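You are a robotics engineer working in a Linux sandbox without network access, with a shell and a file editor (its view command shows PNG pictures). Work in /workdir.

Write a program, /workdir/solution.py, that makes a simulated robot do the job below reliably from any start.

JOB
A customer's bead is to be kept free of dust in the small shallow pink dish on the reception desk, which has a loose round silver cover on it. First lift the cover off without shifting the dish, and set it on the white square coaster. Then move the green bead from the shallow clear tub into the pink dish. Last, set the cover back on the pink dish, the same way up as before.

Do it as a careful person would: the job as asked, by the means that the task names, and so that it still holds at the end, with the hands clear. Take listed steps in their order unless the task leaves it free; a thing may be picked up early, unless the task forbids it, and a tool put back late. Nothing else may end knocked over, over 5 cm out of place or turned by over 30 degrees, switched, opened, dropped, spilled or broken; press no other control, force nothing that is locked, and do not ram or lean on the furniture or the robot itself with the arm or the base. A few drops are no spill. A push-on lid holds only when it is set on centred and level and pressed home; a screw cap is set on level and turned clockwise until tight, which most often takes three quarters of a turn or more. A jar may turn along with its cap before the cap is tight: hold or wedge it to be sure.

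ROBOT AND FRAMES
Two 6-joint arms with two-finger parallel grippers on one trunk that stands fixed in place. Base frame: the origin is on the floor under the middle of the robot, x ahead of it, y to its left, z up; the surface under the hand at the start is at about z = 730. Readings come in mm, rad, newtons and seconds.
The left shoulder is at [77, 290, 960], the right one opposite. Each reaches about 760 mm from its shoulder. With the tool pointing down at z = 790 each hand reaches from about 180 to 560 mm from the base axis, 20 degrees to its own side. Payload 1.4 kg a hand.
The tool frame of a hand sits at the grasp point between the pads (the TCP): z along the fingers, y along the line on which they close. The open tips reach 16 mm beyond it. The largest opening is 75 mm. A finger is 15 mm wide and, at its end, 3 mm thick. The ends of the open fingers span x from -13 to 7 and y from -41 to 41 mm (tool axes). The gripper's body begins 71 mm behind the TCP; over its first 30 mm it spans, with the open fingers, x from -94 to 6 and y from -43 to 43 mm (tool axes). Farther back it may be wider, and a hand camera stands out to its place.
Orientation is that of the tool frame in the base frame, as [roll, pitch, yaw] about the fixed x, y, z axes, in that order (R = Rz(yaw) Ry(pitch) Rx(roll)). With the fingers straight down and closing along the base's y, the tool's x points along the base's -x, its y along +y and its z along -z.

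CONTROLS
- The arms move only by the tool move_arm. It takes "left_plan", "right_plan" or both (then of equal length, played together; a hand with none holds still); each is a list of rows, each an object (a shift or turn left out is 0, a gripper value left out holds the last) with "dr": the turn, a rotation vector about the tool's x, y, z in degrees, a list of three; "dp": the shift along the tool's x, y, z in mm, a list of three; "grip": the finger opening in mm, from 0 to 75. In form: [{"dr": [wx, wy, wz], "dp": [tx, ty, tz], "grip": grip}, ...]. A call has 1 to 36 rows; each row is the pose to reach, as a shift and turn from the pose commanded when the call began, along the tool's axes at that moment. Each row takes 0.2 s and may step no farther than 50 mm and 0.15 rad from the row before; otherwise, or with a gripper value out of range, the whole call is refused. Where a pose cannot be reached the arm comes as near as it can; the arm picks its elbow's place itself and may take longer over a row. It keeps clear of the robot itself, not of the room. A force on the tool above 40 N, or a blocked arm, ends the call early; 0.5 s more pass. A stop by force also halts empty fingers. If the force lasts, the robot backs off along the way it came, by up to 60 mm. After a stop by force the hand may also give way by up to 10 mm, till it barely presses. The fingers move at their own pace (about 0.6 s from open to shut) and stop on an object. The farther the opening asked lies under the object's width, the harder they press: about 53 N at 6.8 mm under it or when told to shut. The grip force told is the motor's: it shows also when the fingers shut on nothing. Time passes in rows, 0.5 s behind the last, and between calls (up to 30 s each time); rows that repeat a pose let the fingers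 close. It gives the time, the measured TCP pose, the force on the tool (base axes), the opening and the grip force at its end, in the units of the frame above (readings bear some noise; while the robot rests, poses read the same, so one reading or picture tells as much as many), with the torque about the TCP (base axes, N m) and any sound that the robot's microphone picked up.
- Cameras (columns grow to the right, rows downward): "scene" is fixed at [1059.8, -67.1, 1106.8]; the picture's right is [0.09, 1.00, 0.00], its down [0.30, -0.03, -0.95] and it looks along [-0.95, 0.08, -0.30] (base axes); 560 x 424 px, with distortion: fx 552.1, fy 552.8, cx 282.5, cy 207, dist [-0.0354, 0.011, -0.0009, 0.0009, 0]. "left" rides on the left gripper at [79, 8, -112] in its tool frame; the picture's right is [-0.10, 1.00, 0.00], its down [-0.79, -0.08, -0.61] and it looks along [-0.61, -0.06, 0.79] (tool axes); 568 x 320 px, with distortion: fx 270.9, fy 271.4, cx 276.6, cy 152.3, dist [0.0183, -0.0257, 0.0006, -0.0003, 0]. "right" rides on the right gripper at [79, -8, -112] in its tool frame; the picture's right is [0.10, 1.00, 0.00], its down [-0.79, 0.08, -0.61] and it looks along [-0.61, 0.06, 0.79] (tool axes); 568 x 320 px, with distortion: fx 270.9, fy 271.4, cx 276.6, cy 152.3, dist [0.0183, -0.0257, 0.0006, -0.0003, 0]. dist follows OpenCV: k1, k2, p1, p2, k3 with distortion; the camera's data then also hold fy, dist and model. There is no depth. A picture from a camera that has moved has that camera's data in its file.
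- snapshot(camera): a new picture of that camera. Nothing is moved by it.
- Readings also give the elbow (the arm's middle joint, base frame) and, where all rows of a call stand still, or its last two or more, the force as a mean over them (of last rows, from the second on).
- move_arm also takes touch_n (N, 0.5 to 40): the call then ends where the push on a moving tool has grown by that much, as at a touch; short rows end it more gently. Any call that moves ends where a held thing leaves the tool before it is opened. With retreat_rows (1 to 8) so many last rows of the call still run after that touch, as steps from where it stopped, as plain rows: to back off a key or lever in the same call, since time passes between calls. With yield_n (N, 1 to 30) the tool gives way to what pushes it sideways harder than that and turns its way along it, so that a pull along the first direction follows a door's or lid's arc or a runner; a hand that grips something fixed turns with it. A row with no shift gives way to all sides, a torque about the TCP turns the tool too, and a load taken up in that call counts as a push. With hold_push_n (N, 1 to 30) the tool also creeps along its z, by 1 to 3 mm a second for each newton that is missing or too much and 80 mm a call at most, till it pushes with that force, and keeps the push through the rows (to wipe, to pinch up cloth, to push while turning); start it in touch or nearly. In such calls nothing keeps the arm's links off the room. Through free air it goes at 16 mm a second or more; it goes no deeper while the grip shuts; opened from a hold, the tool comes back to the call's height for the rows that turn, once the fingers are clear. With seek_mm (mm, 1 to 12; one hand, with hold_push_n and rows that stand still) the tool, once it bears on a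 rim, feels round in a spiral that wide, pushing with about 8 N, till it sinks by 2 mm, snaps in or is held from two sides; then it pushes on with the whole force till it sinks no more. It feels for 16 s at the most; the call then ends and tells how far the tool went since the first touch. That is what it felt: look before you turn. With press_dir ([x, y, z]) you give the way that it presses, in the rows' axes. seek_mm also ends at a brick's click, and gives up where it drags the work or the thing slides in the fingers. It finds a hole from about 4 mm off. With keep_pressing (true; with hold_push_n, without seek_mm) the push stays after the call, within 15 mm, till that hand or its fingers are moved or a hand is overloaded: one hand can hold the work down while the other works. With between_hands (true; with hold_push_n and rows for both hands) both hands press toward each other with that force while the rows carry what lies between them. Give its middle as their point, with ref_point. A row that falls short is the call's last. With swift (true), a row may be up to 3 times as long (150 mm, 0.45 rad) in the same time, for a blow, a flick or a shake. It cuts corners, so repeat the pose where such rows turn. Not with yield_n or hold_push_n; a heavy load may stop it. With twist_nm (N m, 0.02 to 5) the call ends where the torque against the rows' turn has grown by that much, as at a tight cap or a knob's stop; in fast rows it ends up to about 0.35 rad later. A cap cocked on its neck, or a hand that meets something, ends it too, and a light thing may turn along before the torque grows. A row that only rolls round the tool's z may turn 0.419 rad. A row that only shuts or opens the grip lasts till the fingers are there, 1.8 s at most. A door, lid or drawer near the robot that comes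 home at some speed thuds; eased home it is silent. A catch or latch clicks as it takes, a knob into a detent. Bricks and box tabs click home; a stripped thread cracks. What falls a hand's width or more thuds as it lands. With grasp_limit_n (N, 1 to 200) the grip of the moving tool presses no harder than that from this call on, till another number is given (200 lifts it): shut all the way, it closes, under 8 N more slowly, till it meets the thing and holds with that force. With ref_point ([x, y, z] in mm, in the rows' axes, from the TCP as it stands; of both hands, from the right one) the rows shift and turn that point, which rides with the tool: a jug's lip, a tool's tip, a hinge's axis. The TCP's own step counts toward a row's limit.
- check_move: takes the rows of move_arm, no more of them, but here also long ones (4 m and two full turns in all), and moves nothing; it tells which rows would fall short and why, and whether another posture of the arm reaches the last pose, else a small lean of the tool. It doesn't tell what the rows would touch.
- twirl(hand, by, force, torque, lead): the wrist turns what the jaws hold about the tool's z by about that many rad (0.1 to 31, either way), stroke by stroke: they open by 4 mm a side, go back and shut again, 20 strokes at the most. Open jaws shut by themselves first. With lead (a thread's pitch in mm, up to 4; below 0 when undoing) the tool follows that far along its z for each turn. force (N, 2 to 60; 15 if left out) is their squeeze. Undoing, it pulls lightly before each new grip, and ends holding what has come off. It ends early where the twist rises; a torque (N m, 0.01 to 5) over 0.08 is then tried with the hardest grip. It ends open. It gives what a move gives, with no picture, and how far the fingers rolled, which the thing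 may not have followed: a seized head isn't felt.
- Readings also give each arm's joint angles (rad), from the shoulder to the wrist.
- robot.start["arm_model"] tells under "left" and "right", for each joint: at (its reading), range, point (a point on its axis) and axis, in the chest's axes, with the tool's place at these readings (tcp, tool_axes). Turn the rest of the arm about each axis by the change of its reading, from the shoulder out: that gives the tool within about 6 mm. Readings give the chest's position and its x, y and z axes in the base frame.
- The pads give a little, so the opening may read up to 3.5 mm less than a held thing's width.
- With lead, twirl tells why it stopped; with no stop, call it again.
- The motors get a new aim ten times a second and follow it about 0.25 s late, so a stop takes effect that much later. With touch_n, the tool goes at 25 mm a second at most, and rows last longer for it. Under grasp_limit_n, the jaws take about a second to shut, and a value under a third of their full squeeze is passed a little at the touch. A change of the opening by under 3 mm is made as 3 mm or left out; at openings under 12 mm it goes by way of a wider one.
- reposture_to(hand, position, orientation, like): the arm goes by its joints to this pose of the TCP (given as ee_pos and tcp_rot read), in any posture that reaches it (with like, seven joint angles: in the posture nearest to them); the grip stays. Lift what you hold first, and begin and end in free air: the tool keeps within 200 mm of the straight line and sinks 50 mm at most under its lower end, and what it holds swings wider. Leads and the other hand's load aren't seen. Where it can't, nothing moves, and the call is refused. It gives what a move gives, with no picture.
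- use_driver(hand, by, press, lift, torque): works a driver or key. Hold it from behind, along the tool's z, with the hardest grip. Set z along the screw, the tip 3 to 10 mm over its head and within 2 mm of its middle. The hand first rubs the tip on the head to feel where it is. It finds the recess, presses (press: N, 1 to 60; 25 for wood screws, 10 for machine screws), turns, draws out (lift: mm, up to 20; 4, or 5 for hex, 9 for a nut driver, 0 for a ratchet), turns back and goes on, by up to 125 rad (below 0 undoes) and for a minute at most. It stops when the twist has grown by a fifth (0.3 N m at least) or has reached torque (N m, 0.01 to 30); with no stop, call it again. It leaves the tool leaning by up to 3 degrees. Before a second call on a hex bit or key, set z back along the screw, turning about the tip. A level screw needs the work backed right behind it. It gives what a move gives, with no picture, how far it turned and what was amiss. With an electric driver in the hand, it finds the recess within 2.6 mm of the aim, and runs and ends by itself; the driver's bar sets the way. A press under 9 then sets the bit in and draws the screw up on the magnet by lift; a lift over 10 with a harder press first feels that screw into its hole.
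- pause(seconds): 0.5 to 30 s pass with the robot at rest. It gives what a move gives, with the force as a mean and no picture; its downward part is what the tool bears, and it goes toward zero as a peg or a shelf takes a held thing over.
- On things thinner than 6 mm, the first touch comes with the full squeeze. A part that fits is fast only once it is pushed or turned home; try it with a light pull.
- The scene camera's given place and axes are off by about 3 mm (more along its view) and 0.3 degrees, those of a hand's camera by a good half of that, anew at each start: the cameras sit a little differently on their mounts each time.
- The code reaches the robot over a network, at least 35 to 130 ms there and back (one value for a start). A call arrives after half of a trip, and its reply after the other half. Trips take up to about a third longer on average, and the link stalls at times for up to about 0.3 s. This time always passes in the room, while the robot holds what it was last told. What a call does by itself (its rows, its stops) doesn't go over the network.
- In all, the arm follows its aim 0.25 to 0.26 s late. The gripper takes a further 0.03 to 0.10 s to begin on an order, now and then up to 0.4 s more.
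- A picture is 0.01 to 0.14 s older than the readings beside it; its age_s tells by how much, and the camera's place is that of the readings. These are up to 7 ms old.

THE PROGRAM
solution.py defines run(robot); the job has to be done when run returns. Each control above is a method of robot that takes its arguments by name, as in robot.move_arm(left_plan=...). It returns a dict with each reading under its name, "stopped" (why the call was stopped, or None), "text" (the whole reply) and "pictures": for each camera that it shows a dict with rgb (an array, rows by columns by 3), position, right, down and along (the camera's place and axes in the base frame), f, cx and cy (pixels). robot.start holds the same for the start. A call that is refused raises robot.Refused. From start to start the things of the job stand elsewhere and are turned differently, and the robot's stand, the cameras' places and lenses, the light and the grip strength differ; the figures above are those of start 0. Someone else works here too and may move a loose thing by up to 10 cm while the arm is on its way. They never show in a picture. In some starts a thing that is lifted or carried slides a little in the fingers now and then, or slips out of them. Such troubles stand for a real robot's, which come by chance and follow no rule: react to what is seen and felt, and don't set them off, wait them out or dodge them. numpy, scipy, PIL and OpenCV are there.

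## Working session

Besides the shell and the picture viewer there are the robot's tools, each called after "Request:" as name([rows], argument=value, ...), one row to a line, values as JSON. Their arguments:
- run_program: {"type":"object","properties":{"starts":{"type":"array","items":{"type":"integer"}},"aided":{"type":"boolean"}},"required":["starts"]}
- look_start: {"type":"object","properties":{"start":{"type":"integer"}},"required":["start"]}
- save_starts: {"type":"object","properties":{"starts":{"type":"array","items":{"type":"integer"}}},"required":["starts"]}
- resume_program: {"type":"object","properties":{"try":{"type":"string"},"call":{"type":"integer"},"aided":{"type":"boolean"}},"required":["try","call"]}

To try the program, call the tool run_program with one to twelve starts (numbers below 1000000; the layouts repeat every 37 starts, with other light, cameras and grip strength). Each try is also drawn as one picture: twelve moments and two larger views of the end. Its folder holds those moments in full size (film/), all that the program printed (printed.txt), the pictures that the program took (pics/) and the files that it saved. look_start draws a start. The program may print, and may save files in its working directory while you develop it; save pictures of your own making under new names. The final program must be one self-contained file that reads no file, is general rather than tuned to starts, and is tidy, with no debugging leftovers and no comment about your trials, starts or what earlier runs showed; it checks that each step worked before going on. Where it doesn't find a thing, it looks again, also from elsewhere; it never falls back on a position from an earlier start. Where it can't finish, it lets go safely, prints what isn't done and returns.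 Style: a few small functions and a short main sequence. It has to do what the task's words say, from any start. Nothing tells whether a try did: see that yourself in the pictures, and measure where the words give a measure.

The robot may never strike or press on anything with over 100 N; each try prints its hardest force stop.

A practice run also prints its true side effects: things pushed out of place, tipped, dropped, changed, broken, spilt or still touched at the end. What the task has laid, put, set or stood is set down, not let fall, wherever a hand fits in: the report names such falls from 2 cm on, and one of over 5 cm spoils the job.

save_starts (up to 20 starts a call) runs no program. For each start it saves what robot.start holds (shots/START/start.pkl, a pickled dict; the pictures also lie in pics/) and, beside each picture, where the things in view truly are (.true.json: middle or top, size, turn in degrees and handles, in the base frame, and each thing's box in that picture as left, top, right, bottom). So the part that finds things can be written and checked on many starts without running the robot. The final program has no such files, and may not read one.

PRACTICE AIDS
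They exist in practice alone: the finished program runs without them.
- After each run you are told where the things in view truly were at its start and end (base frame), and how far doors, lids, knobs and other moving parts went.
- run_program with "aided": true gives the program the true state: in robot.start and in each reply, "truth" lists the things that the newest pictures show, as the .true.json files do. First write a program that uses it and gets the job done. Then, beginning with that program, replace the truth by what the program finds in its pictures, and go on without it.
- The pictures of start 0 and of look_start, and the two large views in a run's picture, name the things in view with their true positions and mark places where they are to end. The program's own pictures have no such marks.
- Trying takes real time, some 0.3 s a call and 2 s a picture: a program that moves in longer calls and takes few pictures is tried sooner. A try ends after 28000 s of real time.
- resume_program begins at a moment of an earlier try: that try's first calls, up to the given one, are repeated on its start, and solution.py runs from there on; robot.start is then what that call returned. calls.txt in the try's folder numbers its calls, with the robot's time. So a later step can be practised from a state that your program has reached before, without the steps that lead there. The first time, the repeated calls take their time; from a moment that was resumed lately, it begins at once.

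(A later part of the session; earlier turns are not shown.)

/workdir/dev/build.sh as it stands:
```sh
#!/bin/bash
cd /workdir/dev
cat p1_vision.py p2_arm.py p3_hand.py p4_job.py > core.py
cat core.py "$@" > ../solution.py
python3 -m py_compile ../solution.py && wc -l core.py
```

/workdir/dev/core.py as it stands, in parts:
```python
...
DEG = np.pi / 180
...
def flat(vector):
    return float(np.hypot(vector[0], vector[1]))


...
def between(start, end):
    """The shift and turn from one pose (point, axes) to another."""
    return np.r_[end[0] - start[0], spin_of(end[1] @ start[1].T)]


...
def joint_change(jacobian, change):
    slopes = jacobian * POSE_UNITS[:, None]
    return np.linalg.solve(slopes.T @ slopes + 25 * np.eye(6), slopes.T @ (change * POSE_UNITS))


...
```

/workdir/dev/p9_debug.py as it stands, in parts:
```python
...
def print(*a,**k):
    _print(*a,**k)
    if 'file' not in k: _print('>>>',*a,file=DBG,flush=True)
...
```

```bash
cd /workdir/dev; ./build.sh; cat t8.py t7.py; cat ../runs/009_start9/debug.txt | head -150
```

```text
741 core.py
import pickle,sys,numpy as np
np.set_printoptions(precision=1,suppress=True,linewidth=220,formatter={'float':'{:5.1f}'.format})
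from core import *
for m in pickle.load(open(f'../runs/{sys.argv[1]}/moves.pkl','rb')):
    if not int(sys.argv[2])<=m['n']<=int(sys.argv[3]): continue
    ch=between(m['before'],m['target']); sw=joint_change(m['J'],ch)
    print(m['n'],m['side'][0],m['caller'][:6].ljust(6),'%4.1f'%m['pace'],'d',ch[:3],'miss',m['target'][0]-m['after'][0],'want',np.clip(sw*1e3,-99,99),'over',np.clip((m['q1']-m['q0']-sw)*1e3,-99,99),'lead',m['lead1']*1e3)
print(m['lag']*1e3)
import pickle,glob,sys,numpy as np
np.set_printoptions(precision=1,suppress=True,linewidth=200)
from collections import defaultdict
D=defaultdict(list); M=defaultdict(list)
for f in sorted(sum([glob.glob(f'../runs/{p}*/log.pkl') for p in sys.argv[1:]],[])):
    for e in pickle.load(open(f,'rb')):
        if len(e['args'])==0: continue
        F={x['name']:x for x in e['fits'] if x['fit'] is not None}
        eye=np.array(e['pic']['position']); pinch=e['args'][0]
        for n,x in F.items(): M[n,x['radius']].append(x['match'])
        for a,b in(('cover','dish'),('cover','coaster'),('bead','dish')):
            if a in F and b in F and a in e['truth'] and b in e['truth']:
                d=(F[a]['fit'][:3]-e['truth'][a][:3])-(F[b]['fit'][:3]-e['truth'][b][:3])
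                r=F[a]['fit'][:3]+[0,0,8]-eye; dist=np.linalg.norm(r); r/=dist; u=np.r_[r[:2],0]/np.hypot(*r[:2]); s=np.cross([0,0,1],u)
                tied=d-r*d[2]/r[2]
                D[a,b,'far' if dist>185 else 'near'].append([dist,d@u,d@s,d[2],d@r,tied@u])
for k,v in D.items(): v=np.array(v); print(k,len(v),'dist,out,side,z,ray,tied-out mean',v.mean(0),'sd',v.std(0))
for k,v in sorted(M.items()): print(k,len(v),np.percentile(v,[0,5,25,50,100])*100)
mount left [0.5 1.9 2.9]
mount right [ 1.1 -1.4 -2.1]
  #3 snapshot scene
    coaster: [578.8 130.9 733.2] spin [-0.   0.  36.9] lean [0.1 0.3] m0.99 s1.00  err [13.8 -3.1  3.2]
  #4 snapshot scene
    cover: [553.3  -9.2 752.6] spin [-1.2 -1.  14.8] lean [-0.  0.] m0.71 s0.81  err [3.3 0.8 0.6]
  plan left pitch 30
  #6 snapshot left
    coaster: [566.6 128.  733.2] spin [-0. -0. 37.] lean [-2.4 -1.8] m1.00 s1.00  err [ 1.6 -6.   3.2]
    cover: none (r24)
    covers False
  #8 snapshot left
    cover: [552.1 -19.6 756.3] spin [-0.2 -0.   7.2] lean [-2.9 -1.3] m0.73 s0.92  err [ 2.1 -9.6  4.3]
  plan left pitch 30
  #11 settle miss [-0.1 -0.1  3. ]
  #12 snapshot left
    cover: [551.9 -18.2 761.9] spin [-0.4 -0.2 11.7] lean [-2.8 -1.2] m0.77 s0.87 handle-pinch [ -1.1   1.6 -14.1] err [ 1.9 -8.2  9.9]
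  #15 settle miss [-1.   0.5 -2.8]
  #16 snapshot left
    cover: [552.5 -16.8 761.9] spin [-0.3 -0.3  8.4] lean [-2.7 -1.2] m0.85 s0.88 handle-pinch [ -1.    1.9 -25.6] err [ 2.5 -6.8  9.9]
  #19 settle miss [0.1 0.3 0.5]
  #20 snapshot left
    cover: [551.1 -17.7 762.1] spin [-0.4 -0.4  6.3] lean [-2.8 -1.2] m0.69 s0.74 handle-pinch [-1.9 -0.2  0.2] err [ 1.1 -7.7 10.1]
  #23 settle miss [0.4 0.2 0.6]
  #24 snapshot left
    cover: [550.8 -19.3 762.4] spin [-0.6 -0.5  6.1] lean [-2.8 -1.2] m0.72 s0.74 handle-pinch [-1.  -0.9  0.1] err [ 0.8 -9.3 10.4]
  #27 settle miss [ 0.4  0.2 -0.6]
  #28 snapshot left
    cover: [551.  -18.4 762. ] spin [-0.4 -0.3  7.3] lean [-2.7 -1.1] m0.70 s0.76 handle-pinch [-0.   1.4 -1.7] err [ 1.  -8.4 10. ]
  #29 grip 0 -> 19.7 [551.1 -19.8 786.1]
     creep [ 0.2 -0.1  0.3]
  #30 rise [548.1 -18.2 794.5] 19.7
  #31 settle miss [-1.3 -1.8 -1.8]
  #33 settle miss [0.8 0.3 3.1]
      truth cover [550. -10. 752. -90.   0.] -> [564. 131. 749. -75.   0.]
  #34 snapshot left
    cover: [566.8 127.1 756. ] spin [ 0.1 -0.2 18.8] lean [-2.3 -1.8] m0.86 s0.73 handle-pinch [-0.9  0.3 -2.8] err [ 2.8 -3.9  7. ]
    coaster: [567.7 130.1 736.9] spin [-0.  -0.  36.8] lean [-2.3 -2. ] m1.00 s0.54  err [ 2.7 -3.9  6.9]
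  #36 settle miss [-1.1  0.  -0.7]
      truth cover [564. 131. 749. -75.   0.] -> [567. 133. 757. -76.   1.]
  #37 snapshot left
    cover: [570.  130.  764.6] spin [ 0.3 -0.9 18.2] lean [-2.3 -1.8] m0.84 s0.74 handle-pinch [-1.1  0.4 -2.6] err [ 3.  -3.   7.6]
    coaster: [568.3 131.1 738. ] spin [-0.  -0.  36.9] lean [-2.3 -2. ] m1.00 s0.47  err [ 3.3 -2.9  8. ]
  #42 settle miss [-0.3  0.2 -0.9]
      truth cover [567. 133. 757. -76.   1.] -> [567. 135. 739. -75.   0.]
  #43 snapshot left
    cover: [569.9 130.9 746.6] spin [ 0.2 -0.5 19.9] lean [-2.4 -1.8] m0.93 s0.73 handle-pinch [-0.9  0.3 -2.8] err [ 2.9 -4.1  7.6]
    coaster: [567.4 129.4 738. ] spin [-0.  -0.  36.7] lean [-2.2 -2. ] m1.00 s0.64  err [ 2.4 -4.6  8. ]
  #46 settle miss [ 0.5 -0.4 -0.4]
      truth cover [567. 135. 739. -75.   0.] -> [565. 135. 739. -75.   0.]
  #47 snapshot left
    cover: [567.9 129.8 746.2] spin [ 0.4 -0.5 21.6] lean [-2.4 -1.8] m0.93 s0.73 handle-pinch [-0.9  0.3 -2.8] err [ 2.9 -5.2  7.2]
    coaster: [567.3 128.6 738. ] spin [-0.  -0.  36.7] lean [-2.3 -1.9] m1.00 s0.67  err [ 2.3 -5.4  8. ]
  #48 down [-0.7 -1.3 -4.2] miss [0.6 0.2 0.4]
  #49 grip 32 -> 32.0 [568.4 127.2 766.2]
     creep [ 1.1 -0.6 -0.2]
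  #50 rise [568.4 127.7 788.5] 32.0
      truth cover [565. 135. 739. -75.   0.] -> [565. 134. 734. -75.   0.]
  #53 snapshot left
    cover: [565.4 128.7 739.5] spin [ 0.4 -1.3 -3.7] lean [-2.2 -1.9] m0.84 s0.97  err [ 0.4 -5.3  5.5]
    coaster: [567.5 128.6 734.7] spin [-0. -0. 37.] lean [-2.3 -1.7] m1.00 s1.00  err [ 2.5 -5.4  4.7]
    covers True
STEP setting the cover on the coaster True
  #55 snapshot scene
    dish: [539.1  -8.2 727.6] spin [-0.  -0.  -0.9] lean [-0.  -0.3] m1.00 s1.00  err [-10.9   2.8  -2.4]
  #56 snapshot scene
    bead: [ 591.1 -179.6  734.8] spin [ 0.   0.  -2.5] lean [-0.   0.1] m0.96 s1.00  err [1.1 0.4 0.8]
  plan right pitch 24
  #58 snapshot right
    dish: [552.5 -10.1 726.9] spin [-0.   0.  -2.1] lean [-0.9  2.4] m1.00 s1.00  err [ 2.5  0.9 -3.1]
    dish: [552.4 -10.1 726.7] spin [-0.   0.  -2.2] lean [-0.9  2.4] m1.00 s1.00  err [ 2.4  0.9 -3.3]
    holds_bead False
  #60 snapshot right
    bead: [ 589.9 -181.7  733.7] spin [-0.  -0.   2.7] lean [-0.   2.3] m0.88 s1.00  err [-0.1 -1.7 -0.3]
  plan right pitch 27
  #61 grip 35 -> 35.0 [ 539.3 -194.6  817.9]
  #64 settle miss [1.3 0.  1.2]
  #65 snapshot right
    bead: [ 587.9 -184.2  735.1] spin [-0.  -0.   2.6] lean [-0.2  2.6] m1.00 s1.00 handle-pinch [ -1.3  -2.6 -35.6] err [-2.1 -4.2  1.1]
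  #67 settle miss [0.1 0.1 2.6]
  #68 snapshot right
    bead: [ 588.  -183.8  735.5] spin [-0.   0.   2.4] lean [-0.3  2.6] m1.00 s1.00 handle-pinch [ -0.4   0.3 -35.2] err [-2.  -3.8  1.5]
  #73 settle miss [0.6 1.1 0.4]
  #74 snapshot right
    bead: [ 588.8 -183.7  734. ] spin [-0.   0.   3.4] lean [-0.4  2.7] m0.89 s1.00 handle-pinch [ 0.6  0.9 -1.1] err [-1.2 -3.7  0. ]
  #79 settle miss [ 0.6 -1.   0.4]
  #80 snapshot right
    bead: [ 588.3 -182.2  733.2] spin [-0.   0.   3.3] lean [-0.2  2.7] m0.87 s1.00 handle-pinch [-0.7  0.6 -0.4] err [-1.7 -2.2 -0.8]
  #81 grip 0 -> 15.3 [ 588.6 -183.2  744.6]
     creep [-0.5 -0.4  0. ]
  #82 rise [ 587.  -184.7  783. ] 15.3
  #83 settle miss [-0.3 -0.1 -0.4]
  #83 settle miss [-0.2 -0.2 -2.4]
      truth bead [ 590. -180.  734.  -90.    0.] -> [554.  -7. 773. -61.   2.]
  #84 snapshot right
    bead: [554.1 -10.1 773.7] spin [-0.5 -0.2 32.1] lean [-0.9  2.5] m0.71 s0.44 handle-pinch [-0.2 -0.3 -0.2] err [ 0.1 -3.1  0.7]
    dish: [552.7 -12.5 727.3] spin [-0.   0.  -0.8] lean [-1.1  2.4] m1.00 s0.92  err [ 2.7 -1.5 -2.7]
  #86 settle miss [ 0.1  0.4 -0. ]
      truth bead [554.  -7. 773. -61.   2.] -> [552.  -7. 734. -61.   2.]
  #87 snapshot right
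    bead: [557.4 -10.2 731.4] spin [-0.4  0.1 32. ] lean [-0.9  2.5] m0.61 s0.47 handle-pinch [ 3.8  1.8 -3. ] err [ 5.4 -3.2 -2.6]
    dish: [553.4 -14.7 727.5] spin [-0.  -0.  -4.8] lean [-0.6  1.9] m1.00 s0.77  err [ 3.4 -3.7 -2.5]
  #92 settle miss [-0.2  0.1 -1.3]
      truth bead [552.  -7. 734. -61.   2.] -> [549. -11. 738. -61.   1.]
  #93 snapshot right
    bead: [555.8 -13.  734.8] spin [-0.4  0.1 31.8] lean [-0.9  2.4] m0.62 s0.43 handle-pinch [ 4.9  2.7 -4. ] err [ 6.8 -2.  -3.2]
    dish: [554.1 -14.7 728.1] spin [ 0.  -0.  -4.2] lean [-0.7  1.9] m1.00 s0.76  err [ 4.1 -3.7 -1.9]
  #96 settle miss [-0.  -0.2  0.3]
  #97 snapshot right
    bead: [556.1 -12.7 733.7] spin [-0.6 -0.1 32.4] lean [-0.9  2.5] m0.62 s0.43 handle-pinch [ 6.1  3.7 -5. ] err [ 8.1 -0.7 -4.3]
    dish: [553.5 -14.4 727.9] spin [ 0. -0. -2.] lean [-0.6  1.9] m1.00 s0.76  err [ 3.5 -3.4 -2.1]
  #98 settle miss [-0.3 -0.2 -0.2]
  #99 snapshot right
    bead: [556.  -12.3 734.3] spin [-0.3 -0.  32.2] lean [-0.9  2.5] m0.62 s0.44 handle-pinch [ 7.3  4.5 -6. ] err [ 9.  -0.3 -4.7]
    dish: [554.  -14.5 728. ] spin [ 0.  -0.  -0.7] lean [-0.5  1.8] m1.00 s0.77  err [ 4.  -3.5 -2. ]
  #104 settle miss [-1.6 -0.3 -2.8]
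      truth bead [547. -12. 739. -61.   1.] -> [547. -13. 743. -61.   1.]
  #105 snapshot right
    bead: [557.3 -12.7 737.2] spin [-0.5 -0.3 31.1] lean [-0.8  2.5] m0.62 s0.44 handle-pinch [ 8.2  5.1 -6.5] err [10.3  0.3 -5.8]
    dish: [553.7 -14.6 727.8] spin [ 0.  -0.   1.8] lean [-0.7  1.9] m1.00 s0.78  err [ 3.7 -3.6 -2.2]
>>> While moving the bead into the dish: the bead could not be centred on the dish.
  #106 grip 0 -> 15.3 [548.2 -18.8 754.9]
     creep [-0.8 -1.1  0.2]
  #107 rise [547.5 -18.7 788.1] 15.3
  #109 settle miss [0.2 0.1 1.5]
  #114 settle miss [-0.3  0.5 -0.4]
  #115 down [-0.3  0.5 -4.4] miss [ 0.7  1.  -0.9]
  #116 grip 27 -> 26.9 [ 588.1 -183.8  745.3]
     creep [ 0.2  0.4 -0.3]
  #117 rise [ 589.  -184.2  783.8] 26.9
STEP moving the bead into the dish False
      truth bead [547. -13. 743. -61.   1.] -> [ 589. -181.  734.  -89.    0.]
  #119 snapshot scene
    coaster: [578.7 130.9 733.1] spin [-0.   0.  36.9] lean [0.1 0.3] m0.99 s1.00  err [13.7 -3.1  3.1]
  #120 snapshot scene
    cover: [575.  131.7 735. ] spin [ -0.2   2.7 -26.7] lean [0.  0.2] m0.70 s0.82  err [10.  -2.3  1. ]
  plan left pitch 21
  #122 snapshot left
    coaster: [567.1 128.  733.5] spin [ 0.   0.  36.9] lean [-2.3 -1.7] m1.00 s0.99  err [ 2.1 -6.   3.5]
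    cover: [565.4 128.4 737.7] spin [-0.1 -0.9  1.6] lean [-2.4 -2. ] m0.89 s0.98  err [ 0.4 -5.6  3.7]
    coaster: [567.1 128.  733.5] spin [ 0.   0.  36.9] lean [-2.3 -1.7] m1.00 s0.99  err [ 2.1 -6.   3.5]
    covers True
STEP setting the cover on the coaster True
  #124 snapshot scene
    dish: [539.1  -8.1 727.6] spin [-0.  -0.  -6.4] lean [-0.  -0.3] m1.00 s1.00  err [-10.9   2.9  -2.4]
  #125 snapshot scene
    bead: [ 591.1 -180.2  734.9] spin [ 0.   0.  -2.5] lean [-0.   0.1] m1.00 s1.00  err [2.1 0.8 0.9]
  plan right pitch 24
  #128 snapshot right
    dish: [552.3 -10.5 726.8] spin [ 0. -0. -0.] lean [-0.8  2.3] m1.00 s1.00  err [ 2.3  0.5 -3.2]
```

Request:
run_program(starts=[200,201,202])

```text
start 200: the program ran to its end; ended at 193 s after 121 calls; force stops 0; side effects: none; picture: runs/010_start200/film.png
truly, at the start (base frame, mm): plug middle [450.0, -10.0, 766.0], turned -90.0 degrees; blank coaster middle [346.0, 121.0, 732.0], turned -15.0 degrees; letter bead middle [490.0, -180.0, 742.0], turned -90.0 degrees; resin mould middle [450.0, -10.0, 741.0], turned -90.0 degrees; lidded tub middle [494.0, -184.0, 749.0], turned -90.0 degrees; price stand middle [520.0, -323.0, 880.0], turned -178.0 degrees; block frame middle [350.0, -487.0, 1120.0], turned -98.0 degrees; water bottle middle [659.0, -234.0, 864.0], turned -90.0 degrees; drink flask lid middle [712.0, 207.0, 878.0], turned -90.0 degrees; craft case lid middle [498.0, 469.0, 791.0], turned to -0.0 degrees (shut 0.0, open 115.0); drink flask middle [712.0, 207.0, 793.0], turned -90.0 degrees
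truly, at the end (base frame, mm): plug middle [451.0, -10.0, 766.0], turned -89.0 degrees; blank coaster middle [346.0, 121.0, 732.0], turned -15.0 degrees; resin mould middle [450.0, -10.0, 741.0], turned -90.0 degrees; price stand middle [520.0, -323.0, 880.0], turned -178.0 degrees; lidded tub middle [494.0, -184.0, 749.0], turned -90.0 degrees; block frame middle [350.0, -487.0, 1120.0], turned -98.0 degrees; craft case lid middle [498.0, 469.0, 791.0], turned to -0.0 degrees (shut 0.0, open 115.0); craft case middle [498.0, 469.0, 755.0], turned -58.0 degrees; water bottle middle [659.0, -234.0, 864.0], turned -90.0 degrees; drink flask lid middle [712.0, 207.0, 878.0], turned -90.0 degrees
truly, parts that move: craft case lid turns from 0 (shut) to 115 (open) degrees: -0 at the start, -0 to -0 on the way, -0 at the end
Done: the bead lies in the dish and the cover is back on it.

start 201: the program ran to its end; ended at 217 s after 127 calls; force stops 0; side effects: none; picture: runs/010_start201/film.png
truly, at the start (base frame, mm): plug middle [500.0, -60.0, 766.0], turned -90.0 degrees; blank coaster middle [414.0, 107.0, 732.0], turned 120.0 degrees; letter bead middle [540.0, -230.0, 742.0], turned -90.0 degrees; resin mould middle [500.0, -60.0, 741.0], turned -90.0 degrees; price stand middle [570.0, -373.0, 880.0], turned -178.0 degrees; lidded tub middle [544.0, -234.0, 749.0], turned -90.0 degrees; lid middle [709.0, -284.0, 993.0], turned -90.0 degrees; craft case lid middle [548.0, 419.0, 791.0], turned to -0.0 degrees (shut 0.0, open 115.0)
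truly, at the end (base frame, mm): plug middle [501.0, -61.0, 766.0], turned -89.0 degrees; blank coaster middle [413.0, 107.0, 732.0], turned 120.0 degrees; letter bead middle [501.0, -58.0, 742.0], turned -57.0 degrees; resin mould middle [500.0, -60.0, 741.0], turned -90.0 degrees; price stand middle [570.0, -373.0, 880.0], turned -178.0 degrees; lidded tub middle [544.0, -234.0, 749.0], turned -90.0 degrees; craft case lid middle [548.0, 419.0, 791.0], turned to -0.0 degrees (shut 0.0, open 115.0); craft case middle [548.0, 419.0, 755.0], turned -58.0 degrees; lid middle [709.0, -284.0, 993.0], turned -90.0 degrees; water bottle middle [709.0, -284.0, 864.0], turned -90.0 degrees
truly, parts that move: craft case lid turns from 0 (shut) to 115 (open) degrees: -0 at the start, -0 to -0 on the way, -0 at the end
Done: the bead lies in the dish and the cover is back on it.

start 202: the program ran to its end; ended at 220 s after 134 calls; force stops 0; side effects: none; picture: runs/010_start202/film.png
truly, at the start (base frame, mm): plug middle [450.0, -10.0, 766.0], turned -90.0 degrees; blank coaster middle [543.0, 171.0, 732.0], turned -100.0 degrees; letter bead middle [490.0, -180.0, 742.0], turned -90.0 degrees; resin mould middle [450.0, -10.0, 741.0], turned -90.0 degrees; price stand middle [520.0, -323.0, 880.0], turned -178.0 degrees; lidded tub middle [494.0, -184.0, 749.0], turned -90.0 degrees; block frame middle [350.0, -487.0, 1120.0], turned -98.0 degrees; lid middle [659.0, -234.0, 993.0], turned -90.0 degrees; water bottle middle [659.0, -234.0, 864.0], turned -90.0 degrees; craft case lid middle [498.0, 469.0, 791.0], turned to -0.0 degrees (shut 0.0, open 115.0); drink flask lid middle [712.0, 207.0, 878.0], turned -90.0 degrees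; craft case middle [498.0, 469.0, 755.0], turned -58.0 degrees
truly, at the end (base frame, mm): plug middle [451.0, -11.0, 766.0], turned -90.0 degrees; blank coaster middle [543.0, 170.0, 732.0], turned -100.0 degrees; resin mould middle [450.0, -10.0, 741.0], turned -90.0 degrees; price stand middle [520.0, -323.0, 880.0], turned -178.0 degrees; lidded tub middle [494.0, -184.0, 749.0], turned -90.0 degrees; block frame middle [350.0, -487.0, 1120.0], turned -98.0 degrees; craft case lid middle [498.0, 469.0, 791.0], turned to -0.0 degrees (shut 0.0, open 115.0); craft case middle [498.0, 469.0, 755.0], turned -58.0 degrees; lid middle [659.0, -234.0, 993.0], turned -90.0 degrees; water bottle middle [659.0, -234.0, 864.0], turned -90.0 degrees; drink flask lid middle [712.0, 207.0, 878.0], turned -90.0 degrees
truly, parts that move: craft case lid turns from 0 (shut) to 115 (open) degrees: -0 at the start, -0 to -0 on the way, -0 at the end
Done: the bead lies in the dish and the cover is back on it.
```

View /workdir/runs/010_start200/film.png

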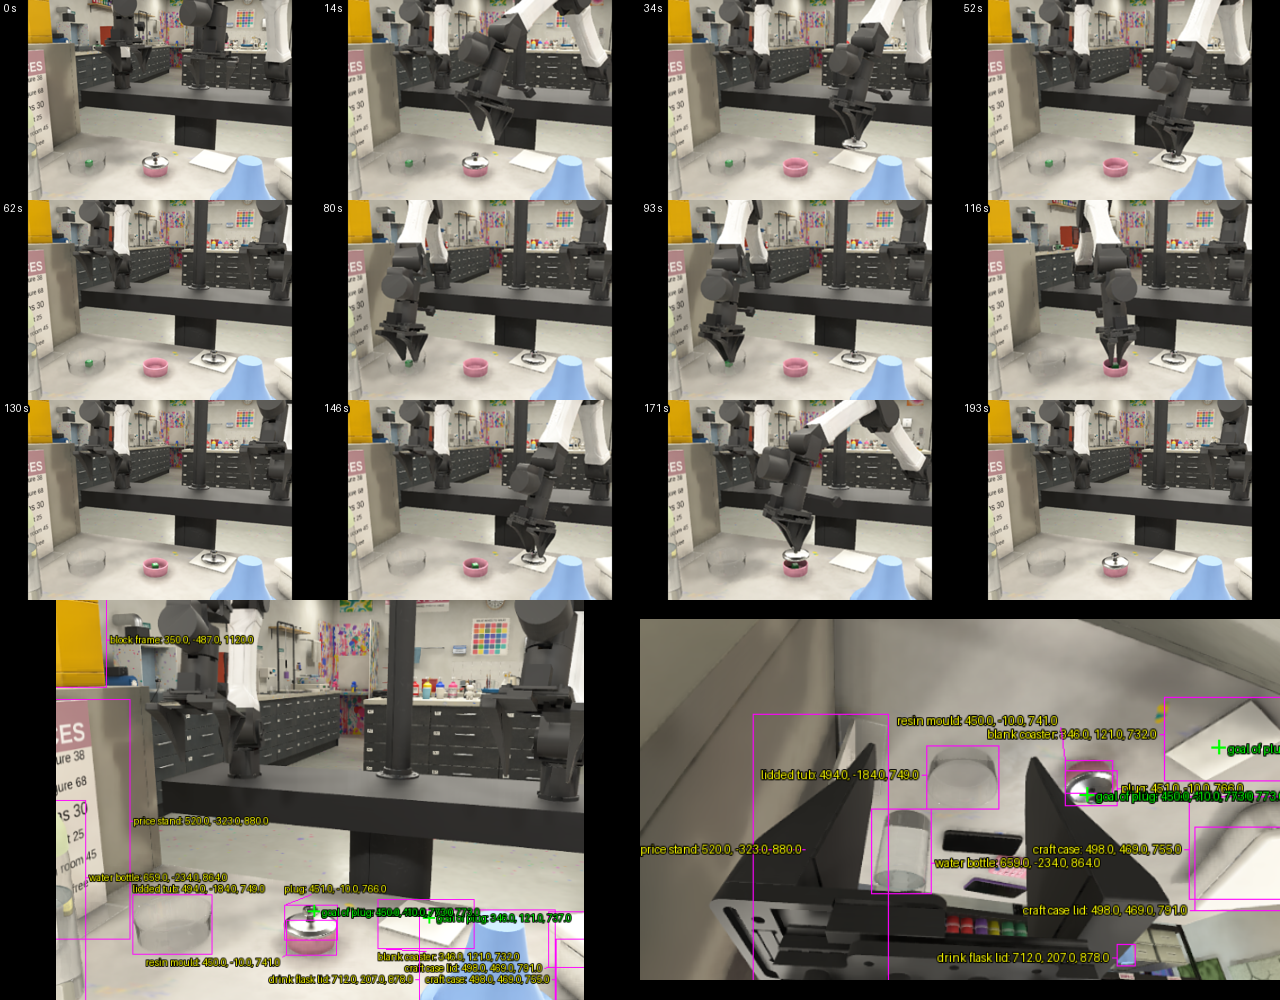

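```bash
cd /workdir/runs/010_start200; ls . pics film | head -100; cat calls.txt | head -30; cat ../../dev/mont.py
```

```text
.:
calls.txt
film
film.png
pics
printed.txt
solution.py

film:
00_0s.png
01_14s.png
02_34s.png
03_52s.png
04_62s.png
05_80s.png
06_93s.png
07_116s.png
08_130s.png
09_146s.png
10_171s.png
11_193s.png

pics:
000_left.json
000_left.png
000_right.json
000_right.png
000_scene.json
000_scene.png
003_scene.json
003_scene.png
004_scene.json
004_scene.png
006_left.json
006_left.png
009_left.json
009_left.png
012_left.json
012_left.png
017_left.json
017_left.png
025_left.json
025_left.png
029_left.json
029_left.png
035_left.json
035_left.png
043_left.json
043_left.png
045_scene.json
045_scene.png
046_scene.json
046_scene.png
048_right.json
048_right.png
051_right.json
051_right.png
054_right.json
054_right.png
059_right.json
059_right.png
066_right.json
066_right.png
071_right.json
071_right.png
077_right.json
077_right.png
081_right.json
081_right.png
088_right.json
088_right.png
096_right.json
096_right.png
099_scene.json
099_scene.png
100_scene.json
100_scene.png
102_left.json
102_left.png
105_left.json
105_left.png
108_left.json
108_left.png
115_left.json
115_left.png
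122_left.json
122_left.png
125_left.json
125_left.png
131_left.json
131_left.png
133_left.json
133_left.png
137_left.json
137_left.png
144_left.json
144_left.png
1 2.2 s move_arm
2 4.2 s move_arm
3 4.2 s snapshot
4 7.9 s snapshot
5 11.3 s move_arm
6 11.4 s snapshot
7 14.3 s move_arm
8 14.4 s snapshot
9 16.4 s move_arm
10 19.0 s move_arm
11 19.0 s snapshot
12 21.8 s move_arm
13 23.2 s move_arm
14 24.8 s move_arm
15 24.8 s snapshot
16 27.4 s move_arm
17 30.2 s move_arm
18 34.0 s move_arm
19 36.5 s move_arm
20 37.7 s move_arm
21 37.8 s snapshot
22 40.6 s move_arm
23 41.8 s move_arm
24 41.8 s snapshot
25 43.2 s move_arm
26 45.0 s move_arm
27 46.2 s move_arm
28 47.4 s move_arm
29 47.4 s snapshot
30 49.9 s move_arm
import cv2, numpy as np
def montage(ims,labels=None,cols=3,path='/workdir/dev/z.png',size=None):
    out=[]
    size=size or ims[0].shape[1::-1]
    for i,im in enumerate(ims):
        im=cv2.resize(np.ascontiguousarray(im[:,:,::-1]),size,interpolation=cv2.INTER_CUBIC if size[0]>im.shape[1] else cv2.INTER_AREA)
        if labels: cv2.putText(im,str(labels[i]),(4,16),0,0.55,(0,0,255),1,cv2.LINE_AA)
        out.append(im)
    while len(out)%cols: out.append(np.zeros_like(out[0]))
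    cv2.imwrite(path,np.vstack([np.hstack(out[i:i+cols]) for i in range(0,len(out),cols)]))
```

```bash
cd /workdir/dev; cat > t9.py <<'E'
import pickle,glob,sys,numpy as np
from core import *
np.set_printoptions(precision=1,suppress=True,linewidth=220)
from collections import defaultdict
G=defaultdict(list)
for f in sorted(sum([glob.glob(f'../runs/{p}*/moves.pkl') for p in sys.argv[1:]],[])):
    for m in pickle.load(open(f,'rb')):
        ch=between(m['before'],m['target']); d=np.linalg.norm(ch[:3]); miss=m['target'][0]-m['after'][0]
        if m['caller'] not in('settle','touch_down','rise'): continue
        kind=m['caller']
        if kind=='settle':
            if m['pace']==25: kind='wrist'
            elif d<8: kind='short'
            elif flat(ch)<0.5*d and ch[2]<0: kind='descent'
            else: kind='long'
        G[kind].append([d,flat(miss),miss[2],-(miss@ch[:3])/max(d,1e-3),np.linalg.norm(between(m['after'],m['target'])[3:])/DEG])
for k,v in G.items():
    v=np.array(v); print(k,len(v))
    for i,n in enumerate(['len','flat miss','z miss(+ = too low)','overshoot','ang']): print('   ',n.ljust(20),np.percentile(v[:,i],[0,1,5,25,50,75,95,99,100]))
E
python3 t9.py 008 009
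```

```text
long 47
    len                  [  8.1   8.4   9.6  58.9  65.6 172.2 185.9 193.3 195.2]
    flat miss            [0.3 0.3 0.4 1.1 1.6 2.5 3.3 5.  5.9]
    z miss(+ = too low)  [-7.4 -6.6 -4.5 -1.3 -0.4  0.8  3.6  4.7  4.8]
    overshoot            [-3.  -2.8 -1.9 -0.9 -0.   0.7  1.6  3.2  4.2]
    ang                  [0.1 0.1 0.1 0.3 0.3 0.5 0.8 1.1 1.1]
short 151
    len                  [1.5 1.6 2.  2.7 3.8 4.8 6.6 7.7 7.9]
    flat miss            [0.1 0.1 0.3 0.8 1.6 2.3 4.3 5.3 9.6]
    z miss(+ = too low)  [-7.  -4.7 -3.3 -0.4  0.8  1.9  4.   6.   7.8]
    overshoot            [-4.8 -4.1 -2.9 -1.4  0.2  1.9  5.   7.  11.7]
    ang                  [0.  0.  0.1 0.2 0.3 0.5 0.8 1.2 1.9]
wrist 177
    len                  [0.7 0.7 0.8 1.2 1.7 2.2 2.8 3.1 3.3]
    flat miss            [0.1 0.1 0.3 0.6 1.  1.6 2.9 4.6 6.3]
    z miss(+ = too low)  [-3.9 -2.4 -1.5 -0.4  0.1  0.6  1.7  2.5  3.9]
    overshoot            [-2.7 -2.1 -1.5 -0.6  0.3  1.2  2.9  4.3  6.1]
    ang                  [0.  0.  0.1 0.2 0.3 0.4 0.6 0.8 0.8]
descent 48
    len                  [15.8 16.  16.7 19.4 27.  35.1 38.  39.  39.5]
    flat miss            [0.2 0.2 0.4 0.9 1.5 2.3 3.4 4.5 5. ]
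    z miss(+ = too low)  [-2.4 -2.1 -1.6 -0.6  0.8  1.7  3.   5.4  7.1]
    overshoot            [-2.3 -2.  -1.5 -0.5  0.8  1.7  3.2  5.4  7.2]
    ang                  [0.  0.1 0.1 0.2 0.4 0.5 0.7 0.8 0.8]
rise 42
    len                  [17.2 18.4 20.3 22.  34.3 39.4 43.1 43.7 43.8]
    flat miss            [0.1 0.2 0.2 0.7 1.6 2.4 3.8 4.  4.1]
    z miss(+ = too low)  [-1.5 -1.3 -0.2  0.8  2.3  4.   8.   8.5  8.8]
    overshoot            [-8.8 -8.5 -8.  -4.  -2.3 -0.8  0.2  1.3  1.5]
    ang                  [0.  0.  0.1 0.2 0.3 0.6 1.  1.2 1.3]
touch_down 20
    len                  [1.2 1.4 2.1 2.8 3.3 3.8 4.5 4.5 4.5]
    flat miss            [0.6 0.6 0.7 0.8 1.2 1.4 1.6 1.7 1.7]
    z miss(+ = too low)  [-2.2 -2.1 -1.7 -0.8 -0.2  0.6  1.4  1.5  1.6]
    overshoot            [-1.5 -1.5 -1.5 -0.5 -0.1  0.6  1.3  1.6  1.7]
    ang                  [0.  0.  0.1 0.2 0.2 0.3 0.4 0.5 0.5]
```

```bash
cd /workdir/dev; cat > t10.py <<'E'
import pickle,glob,sys,numpy as np
from core import *
np.set_printoptions(precision=1,suppress=True,linewidth=240,formatter={'float':'{:5.1f}'.format})
for f in sorted(sum([glob.glob(f'../runs/{p}*/moves.pkl') for p in sys.argv[1:]],[])):
    M=pickle.load(open(f,'rb'))
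    for i,m in enumerate(M):
        ch=between(m['before'],m['target']); d=np.linalg.norm(ch[:3]); miss=m['target'][0]-m['after'][0]
        if m['caller']=='settle' and d<45 and np.linalg.norm(miss)>4.5:
            sw=joint_change(m['J'],ch)
            print(f.split('/')[2],m['n'],'pace %.1f'%m['pace'],'d',ch[:3],'miss',miss,'q',m['q0'][1:3])
            print('     want',sw*1e3,'over',(m['q1']-m['q0']-sw)*1e3)
            print('     lead0',m['lead0']*1e3,'lead1',m['lead1']*1e3,'lag-',m['lag'][0]*1e3,'lag+',m['lag'][1]*1e3)
print(M[-3]['J'])
E
python3 t10.py 008 009; ls ../runs/008*/moves.pkl ../runs/009*/moves.pkl
```

```text
009_start102 11 pace 1.0 d [ -4.8   3.4  -1.8] miss [  4.8  -1.4   5.4] q [  1.0   1.1]
     want [  1.4  -7.3  17.9   5.6  -1.8  -5.9] over [  2.6   3.3  10.1   3.4  -5.2   0.9]
     lead0 [  4.0  12.5  -5.5   0.3   2.9   0.9] lead1 [  1.1 -14.9  -1.3   5.2  -0.7  -4.0] lag- [ -2.5  -9.3 -10.7  -3.5  -5.0  -3.3] lag+ [  3.3  13.9   6.2   9.8   4.2   4.6]
009_start102 12 pace 1.0 d [  4.8  -1.4   5.4] miss [ -3.1   1.0  -3.3] q [  1.0   1.1]
     want [ -2.9  -5.0  -8.3  -4.5   4.2  -0.7] over [ -1.1   2.0 -12.7   4.5   2.8  -1.3]
     lead0 [  1.1 -14.9  -1.3   5.2  -0.7  -4.0] lead1 [ -1.1 -15.4   2.0  -7.4   0.3  -2.7] lag- [ -2.5  -9.3 -10.7  -3.5  -3.3  -3.3] lag+ [  3.3  13.9   3.2   8.0   4.2   4.6]
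009_start102 16 pace 25.0 d [  1.6  -0.4   0.3] miss [ -3.1   1.5  -3.9] q [  1.0   1.1]
     want [  0.0   0.1  -0.0  -5.8   4.5  -0.1] over [ -0.0  -0.1 -14.0   2.8   2.5  -1.9]
     lead0 [ -3.6 -10.0 -20.5  17.0  -0.1  -7.0] lead1 [ -2.2 -10.1  -6.0  -8.7   1.7  -5.9] lag- [ -2.9 -10.4  -5.6  -3.7  -2.1  -3.3] lag+ [  3.3  13.9   1.8  11.6   2.6   4.6]
009_start102 25 pace 1.0 d [ -2.0   2.0  -7.4] miss [  1.1  -1.4   4.3] q [  0.5   1.9]
     want [ -2.9  17.5   4.2  -7.5  -2.5   0.1] over [ -3.1   6.5   7.8  -9.5  -1.5  -0.1]
     lead0 [ -4.2 -13.0   5.9 -10.4  -1.5  -2.4] lead1 [ -2.4   5.6  -0.9  -1.3  -1.4  -1.6] lag- [ -3.4 -16.3  -2.6  -4.5  -2.2  -3.1] lag+ [  3.3  13.6   3.8   3.6   2.2   4.7]
009_start102 110 pace 25.0 d [ -0.7  -0.1  -0.1] miss [  2.3  -2.6   3.9] q [  1.1   1.0]
     want [  0.0   0.0   0.0   2.0  -3.1  -0.0] over [ -0.0   3.0   5.0   3.0  -1.9  -6.0]
     lead0 [ -1.6  15.5  -2.7  -1.5  -0.5  -6.8] lead1 [ -1.5  12.5 -10.3   5.5  -1.0  -2.0] lag- [ -2.2 -11.6  -9.8  -4.2  -0.2  -4.2] lag+ [  2.3  12.6   0.3   7.8  -0.0   3.5]
009_start12 34 pace 1.0 d [  1.4  -2.0   3.3] miss [  2.3  -1.8   3.7] q [  1.1   1.0]
     want [  0.3  -1.0 -11.0   7.6  -6.9   2.7] over [ -2.3   1.0  10.0  -3.6   0.9   6.3]
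     lead0 [ -4.0  13.6  -1.8  -6.4  -2.2   0.3] lead1 [ -1.8  13.1 -19.1  11.7  -5.8   2.8] lag- [ -4.3 -17.7  -6.8  -4.4  -5.4  -4.8] lag+ [  2.7  13.9   0.5   6.4  -0.0   5.8]
009_start12 63 pace 25.0 d [  1.2   2.1   0.3] miss [ -4.3  -0.9  -3.0] q [  0.9   1.4]
     want [ -0.0   0.1  -0.1  -7.0 -10.0   0.2] over [  1.0  -1.1 -10.9  -3.0   5.0  -0.2]
     lead0 [ -1.6 -14.2 -12.8   5.2  -4.1  -2.0] lead1 [ -2.0 -12.5  -4.6  -3.2  -6.5  -0.9] lag- [ -3.6 -14.6  -9.3  -7.0  -3.9  -3.9] lag+ [  4.3  11.6  10.2   6.4   5.0   6.7]
009_start13 83 pace 1.0 d [ -1.4  -1.2   1.7] miss [  4.4   1.0   1.6] q [  1.1   1.1]
     want [  1.7  -7.6   6.7   4.7   5.6  -0.0] over [  0.3   0.6   5.3   7.3  -4.6   4.0]
     lead0 [ -1.2 -21.0  -4.2   7.7  -1.8   5.4] lead1 [  0.6 -17.3   1.8   2.7   6.0   1.6] lag- [ -3.7 -19.1  -7.5  -8.9  -7.0  -4.0] lag+ [  3.3  10.9  12.5   5.6   5.0   4.7]
009_start18 13 pace 25.0 d [  0.8  -1.3   0.1] miss [ -3.9   3.1  -0.7] q [  0.9   1.2]
     want [ -0.0   0.1  -0.0  -5.6  -3.6   0.1] over [  0.0   9.9 -23.0   0.6  -3.4  -0.1]
     lead0 [ -3.1  18.4 -23.8  16.6  -4.1  -4.6] lead1 [ -2.9   8.4  -2.8  -8.3  -2.4  -3.4] lag- [ -3.6 -13.1 -13.3  -7.6  -4.0  -8.3] lag+ [  4.2  13.3   7.6  10.0   5.0   7.0]
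009_start18 19 pace 25.0 d [ -1.2   0.6  -0.1] miss [  3.4  -2.3   2.5] q [  1.0   1.2]
     want [  0.0   0.0   0.0   5.0  -1.2  -0.0] over [ -0.0  -0.0  10.0  -0.0  -3.8  -4.0]
     lead0 [  1.4   8.7   9.5  -6.8  -4.9  -7.9] lead1 [  1.7   9.7  -1.9   8.2  -2.6  -5.7] lag- [ -3.6 -13.1  -6.9  -6.7  -2.0  -8.3] lag+ [  4.2  10.3   6.3   9.9   4.9   7.0]
009_start18 53 pace 1.0 d [ -3.4   1.2   3.1] miss [  3.8   2.2   4.1] q [  0.6   1.7]
     want [  4.4 -14.5  10.0   6.2  -0.5   2.1] over [ -2.4   7.5   1.0   7.8  -0.5  -1.1]
     lead0 [  3.5  12.3  -9.5  -4.4   3.1   5.0] lead1 [  5.9 -16.5   3.3   0.2   3.1   5.6] lag- [ -5.5 -10.1 -11.1  -4.0  -4.9  -5.5] lag+ [  3.2  14.1   7.2   7.2   3.8   5.7]
009_start18 54 pace 1.0 d [  3.8   2.2   4.1] miss [ -4.2  -1.7  -4.5] q [  0.6   1.7]
     want [  2.3  -5.7  -4.3  -7.2   0.1  -0.2] over [  0.7  -5.3  -6.7  -5.8   0.9   0.2]
     lead0 [  5.9 -16.5   3.3   0.2   3.1   5.6] lead1 [  4.0 -10.2  -5.6   1.4   0.7   4.9] lag- [ -5.5 -12.7 -11.1  -4.0  -4.9  -5.5] lag+ [  3.2  14.1   5.6   4.4   3.8   5.7]
009_start18 55 pace 1.0 d [ -4.2  -1.7  -4.5] miss [  4.8   2.4   4.5] q [  0.6   1.7]
     want [ -1.8   6.3   5.7   5.3  -2.4  -0.7] over [ -3.2   4.7   7.3  10.7   1.4   4.7]
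     lead0 [  4.0 -10.2  -5.6   1.4   0.7   4.9] lead1 [ -3.0   7.4   2.5  -8.1  -4.7   1.6] lag- [ -5.5 -11.7  -8.9  -1.8  -4.9  -5.5] lag+ [  3.2  14.1   5.6   4.4   3.8   5.7]
009_start27 11 pace 1.0 d [  2.0   2.2   3.6] miss [ -3.2  -3.6  -2.6] q [  0.6   1.8]
     want [  1.3  -4.4  -5.1  -1.3   0.9   6.7] over [  1.7   2.4 -10.9  -0.7  -4.9  -0.7]
     lead0 [  4.1  11.1   1.4  -8.8  -4.3  -2.3] lead1 [  2.7 -14.9   0.5  -9.1  -0.6   3.1] lag- [ -7.6 -12.2 -12.9  -8.5  -4.7  -6.1] lag+ [  3.0  13.8   4.9   7.0   5.0   4.2]
009_start27 26 pace 1.0 d [  2.9  -3.2   2.3] miss [  3.5   1.4   7.8] q [  1.1   1.0]
     want [ -8.3 -10.1  13.8 -13.9  -3.7  -2.3] over [  0.3   3.1  26.2 -21.1  -3.3  -3.7]
     lead0 [  1.8   2.2  23.6 -24.9   2.1  -2.6] lead1 [ -5.2 -16.9  -4.2  -3.1  -5.0  -2.6] lag- [ -5.2 -15.7  -6.6 -12.7  -8.3  -5.4] lag+ [  2.3   8.3  11.7   1.4   3.8   2.9]
009_start27 106 pace 2.3 d [  0.6  -2.2 -18.1] miss [  3.6   1.5   3.0] q [  0.6   1.8]
     want [ -5.5  38.5  19.7 -57.3  -3.8  -8.1] over [ -1.5   1.5   7.3   3.3  -1.2  -1.9]
     lead0 [ -3.7 -23.0  11.4  -2.1  -8.0  -3.1] lead1 [ -6.2   5.9   5.5 -14.9  -8.3  -4.8] lag- [ -4.8 -21.8   1.1  -9.4  -4.0  -0.7] lag+ [  2.8   7.8   6.7  -1.8   3.7   4.6]
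009_start9 13 pace 1.0 d [ -1.1   1.6   7.9] miss [  3.1  -0.8   3.2] q [  1.0   1.1]
     want [ -0.1 -21.0   8.2  11.3   4.0   0.2] over [  2.1  -0.0   6.8  -0.3   3.0  -0.2]
     lead0 [  3.5 -18.5   9.9  -4.5   1.6  -3.8] lead1 [  1.0 -17.2  -2.0   5.3   2.3  -4.0] lag- [ -3.8  -9.8  -5.4  -2.8  -3.9  -5.8] lag+ [  2.3  13.4   3.3   3.9   5.0   5.9]
009_start9 69 pace 4.4 d [ -0.4   0.3 -35.2] miss [  5.0  -0.6   7.1] q [  1.0   1.1]
     want [ -0.4  57.5  42.3 -110.9  -2.0   4.5] over [  0.4  -1.5  27.7 -15.1  -3.0   3.5]
     lead0 [ -2.5 -27.9  25.4 -18.2  -8.2  -4.5] lead1 [ -3.9  10.7   6.8  -8.6  -3.5   1.4] lag- [ -3.7 -16.0  -6.5  -5.6  -7.2  -7.2] lag+ [  4.3  14.9   7.5   3.6   5.8   6.8]
009_start9 72 pace 1.0 d [ -0.9  -1.0  -1.8] miss [  2.7   0.8   4.3] q [  1.0   1.2]
     want [  1.0   2.1   2.8  -1.3   8.1   2.7] over [ -1.0   0.9  11.2  -5.7  -1.1   1.3]
     lead0 [ -2.9 -13.8  -3.9  -4.2  -1.9  -4.4] lead1 [ -2.1  11.2  -5.5   3.8   7.1   3.6] lag- [ -3.7 -16.0  -4.9  -5.8  -5.1  -7.2] lag+ [  4.3  13.2   7.2   0.3   5.8   4.6]
009_start9 89 pace 1.0 d [  0.6   0.1   2.6] miss [ -2.3  -1.4  -4.1] q [  1.1   1.0]
     want [  1.2  -3.4  -3.3   4.6   6.3   5.2] over [  0.8  -3.6  -6.7   0.4  -2.3  -2.2]
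     lead0 [ -2.5 -18.9  13.9  -0.7  -1.2   0.8] lead1 [ -2.3 -15.9  -0.2  -2.2   6.2   7.0] lag- [ -3.7 -16.8  -9.4  -2.5  -3.7  -7.1] lag+ [  4.3  14.1   7.3   1.9   5.0   4.6]
009_start9 100 pace 25.0 d [ -2.0  -2.2  -0.7] miss [  5.1   3.6   0.6] q [  1.1   1.0]
     want [ -0.0   0.2  -0.1  11.4   4.9   0.1] over [  0.0  -7.2  14.1   7.6   0.1  -0.1]
     lead0 [ -2.1 -32.6  36.5 -23.3  -2.2   3.0] lead1 [ -0.8 -16.9   6.2   0.8   6.1   4.0] lag- [ -3.7 -20.1  -1.9  -8.6  -3.7  -5.1] lag+ [  4.3  13.6  11.1  -0.3   5.0   3.4]
009_start9 101 pace 1.0 d [  5.1   3.6   2.1] miss [ -3.6  -2.3  -4.9] q [  1.1   1.0]
     want [  0.8   0.2  -1.9 -23.3  -0.5  -0.4] over [  1.2  -2.2 -14.1   2.3   0.5   4.4]
     lead0 [ -0.8 -16.9   6.2   0.8   6.1   4.0] lead1 [ -1.8 -14.1   9.1  -8.5   3.2   0.0] lag- [ -3.7 -18.8  -1.9  -8.6  -3.7  -5.1] lag+ [  4.3  13.6   9.2   0.1   5.0   3.4]
009_start9 102 pace 1.0 d [ -3.6  -2.3  -4.9] miss [  2.8   1.6   6.6] q [  1.1   1.0]
     want [ -1.0   2.9  10.8   0.2  -2.8  -4.0] over [ -1.0   1.1  22.2 -19.2   2.8  -1.0]
     lead0 [ -1.8 -14.1   9.1  -8.5   3.2   0.0] lead1 [ -2.1  11.2 -11.5   7.6  -4.7  -4.9] lag- [ -3.7 -18.8   2.5  -8.5  -3.7  -5.1] lag+ [  4.3  13.6   9.2   0.1   5.0   3.4]
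009_start9 159 pace 1.0 d [  2.5   0.8   1.6] miss [ -4.1  -3.2  -1.0] q [  1.2   1.0]
     want [ -0.9  -0.8  -2.4  -6.9   0.5   0.9] over [  0.9   9.8 -19.6  -2.1  -0.5  -0.9]
     lead0 [ -3.2  12.9  23.9 -25.9  -1.5  -6.1] lead1 [ -4.3   5.1  10.5 -18.7  -1.1  -5.5] lag- [ -2.3 -17.9  -5.2 -14.1  -2.0  -4.7] lag+ [  3.1  12.9  15.2  -0.6   4.8   5.5]
009_start9 218 pace 1.0 d [  2.9   1.0   3.1] miss [ -8.7  -4.0  -7.0] q [  1.2   0.9]
     want [ -1.3  -1.7  -6.4  -2.9  -1.4   0.1] over [ -2.7   1.7 -23.6 -10.1  -3.6  -0.1]
     lead0 [ -5.5  10.1  17.8 -17.5  -7.3  -3.0] lead1 [ -2.5 -18.7  11.1  -5.8  -3.1  -2.6] lag- [ -4.1 -19.1  -9.8 -11.2  -4.6  -7.0] lag+ [  3.4  10.9  12.9   5.4   3.8   4.8]
009_start9 245 pace 1.0 d [ -2.3   1.7  -1.8] miss [  3.0  -1.5   3.5] q [  0.9   1.5]
     want [ -0.4   2.0  -1.2  11.8   3.8  -2.1] over [  0.4   2.0   6.2   0.2   0.2  -4.9]
     lead0 [  1.1  14.0   3.2  -6.9   6.1  -7.9] lead1 [  0.8  11.9  -3.6   4.3   3.4  -3.3] lag- [ -7.0  -9.7 -10.5  -5.0  -5.1  -5.7] lag+ [  1.6  12.8   3.0   6.2   3.9   3.6]
009_start9 246 pace 1.0 d [  3.0  -1.5   3.5] miss [ -4.1   1.3  -3.2] q [  0.9   1.5]
     want [ -0.4  -2.1  -6.8  -1.9  -2.7   4.6] over [  0.4   0.1 -10.2  -1.1   2.7  -3.6]
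     lead0 [  0.8  11.9  -3.6   4.3   3.4  -3.3] lead1 [ -0.0  -9.9  -0.4  -2.5  -6.7   7.0] lag- [ -7.0  -9.7 -10.5  -5.0  -5.1  -4.7] lag+ [  1.6  12.8   3.0   5.4   3.9   3.6]
009_start9 253 pace 1.0 d [  3.1   0.1   5.4] miss [ -0.2  -2.5   4.3] q [  1.0   1.1]
     want [ -3.1   2.7 -26.0  20.2   0.0   0.4] over [ -3.9  10.3  -7.0   3.8  -1.0  -1.4]
     lead0 [  0.8   9.6 -10.5   8.4  -1.7  -3.2] lead1 [ -2.6   3.4  -7.3   5.5   0.7  -0.3] lag- [ -7.0 -16.4 -10.2  -5.0  -4.0  -4.7] lag+ [  1.0  12.5   2.4   6.4   3.9   4.4]
009_start9 260 pace 1.0 d [ -0.5   0.2   2.0] miss [ -2.9  -1.2  -3.5] q [  1.1   1.0]
     want [ -2.3  -1.8  -5.9  10.9  -8.0   0.7] over [ -3.7   1.8 -17.1  13.1   4.0  -2.7]
     lead0 [  0.8   7.3   2.2 -11.6   7.6  -2.7] lead1 [ -2.2 -17.6   7.0  -6.6  -8.3  -0.7] lag- [ -5.2 -16.4  -9.1 -10.5  -4.0  -4.6] lag+ [  1.0   8.8   4.9   6.0   4.6   2.7]
009_start9 265 pace 1.0 d [  1.0  -0.5   2.1] miss [ -1.0   1.2  -4.6] q [  1.1   1.1]
     want [ -0.0  -1.0  -5.4   2.7   0.1  -0.8] over [  0.0  -1.0 -18.6  18.3  -0.1   0.8]
     lead0 [  1.3 -23.0   2.2  -4.5   4.7   4.0] lead1 [  0.5 -22.8  15.9 -18.2   4.5   2.7] lag- [ -4.0 -16.4  -2.6  -6.1  -4.7  -4.6] lag+ [  1.0   8.8   3.9   0.1   4.6   2.7]
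[[-323.2 -129.6 -245.9 -197.8  98.7 -23.2]
 [-489.3  82.9 157.3 126.5 145.9 -34.9]
 [ -0.0 -566.2 -341.2 -95.5  -7.3   1.9]
 [  0.0   0.5   0.5   0.5   0.7  -0.4]
 [  0.0   0.8   0.8   0.8  -0.5   0.3]
 [ -1.0   0.0  -0.0  -0.0   0.5   0.9]]
../runs/009_start102/moves.pkl
../runs/009_start12/moves.pkl
../runs/009_start13/moves.pkl
../runs/009_start18/moves.pkl
../runs/009_start27/moves.pkl
../runs/009_start9/moves.pklls: cannot access '../runs/008*/moves.pkl': No such file or directory
```

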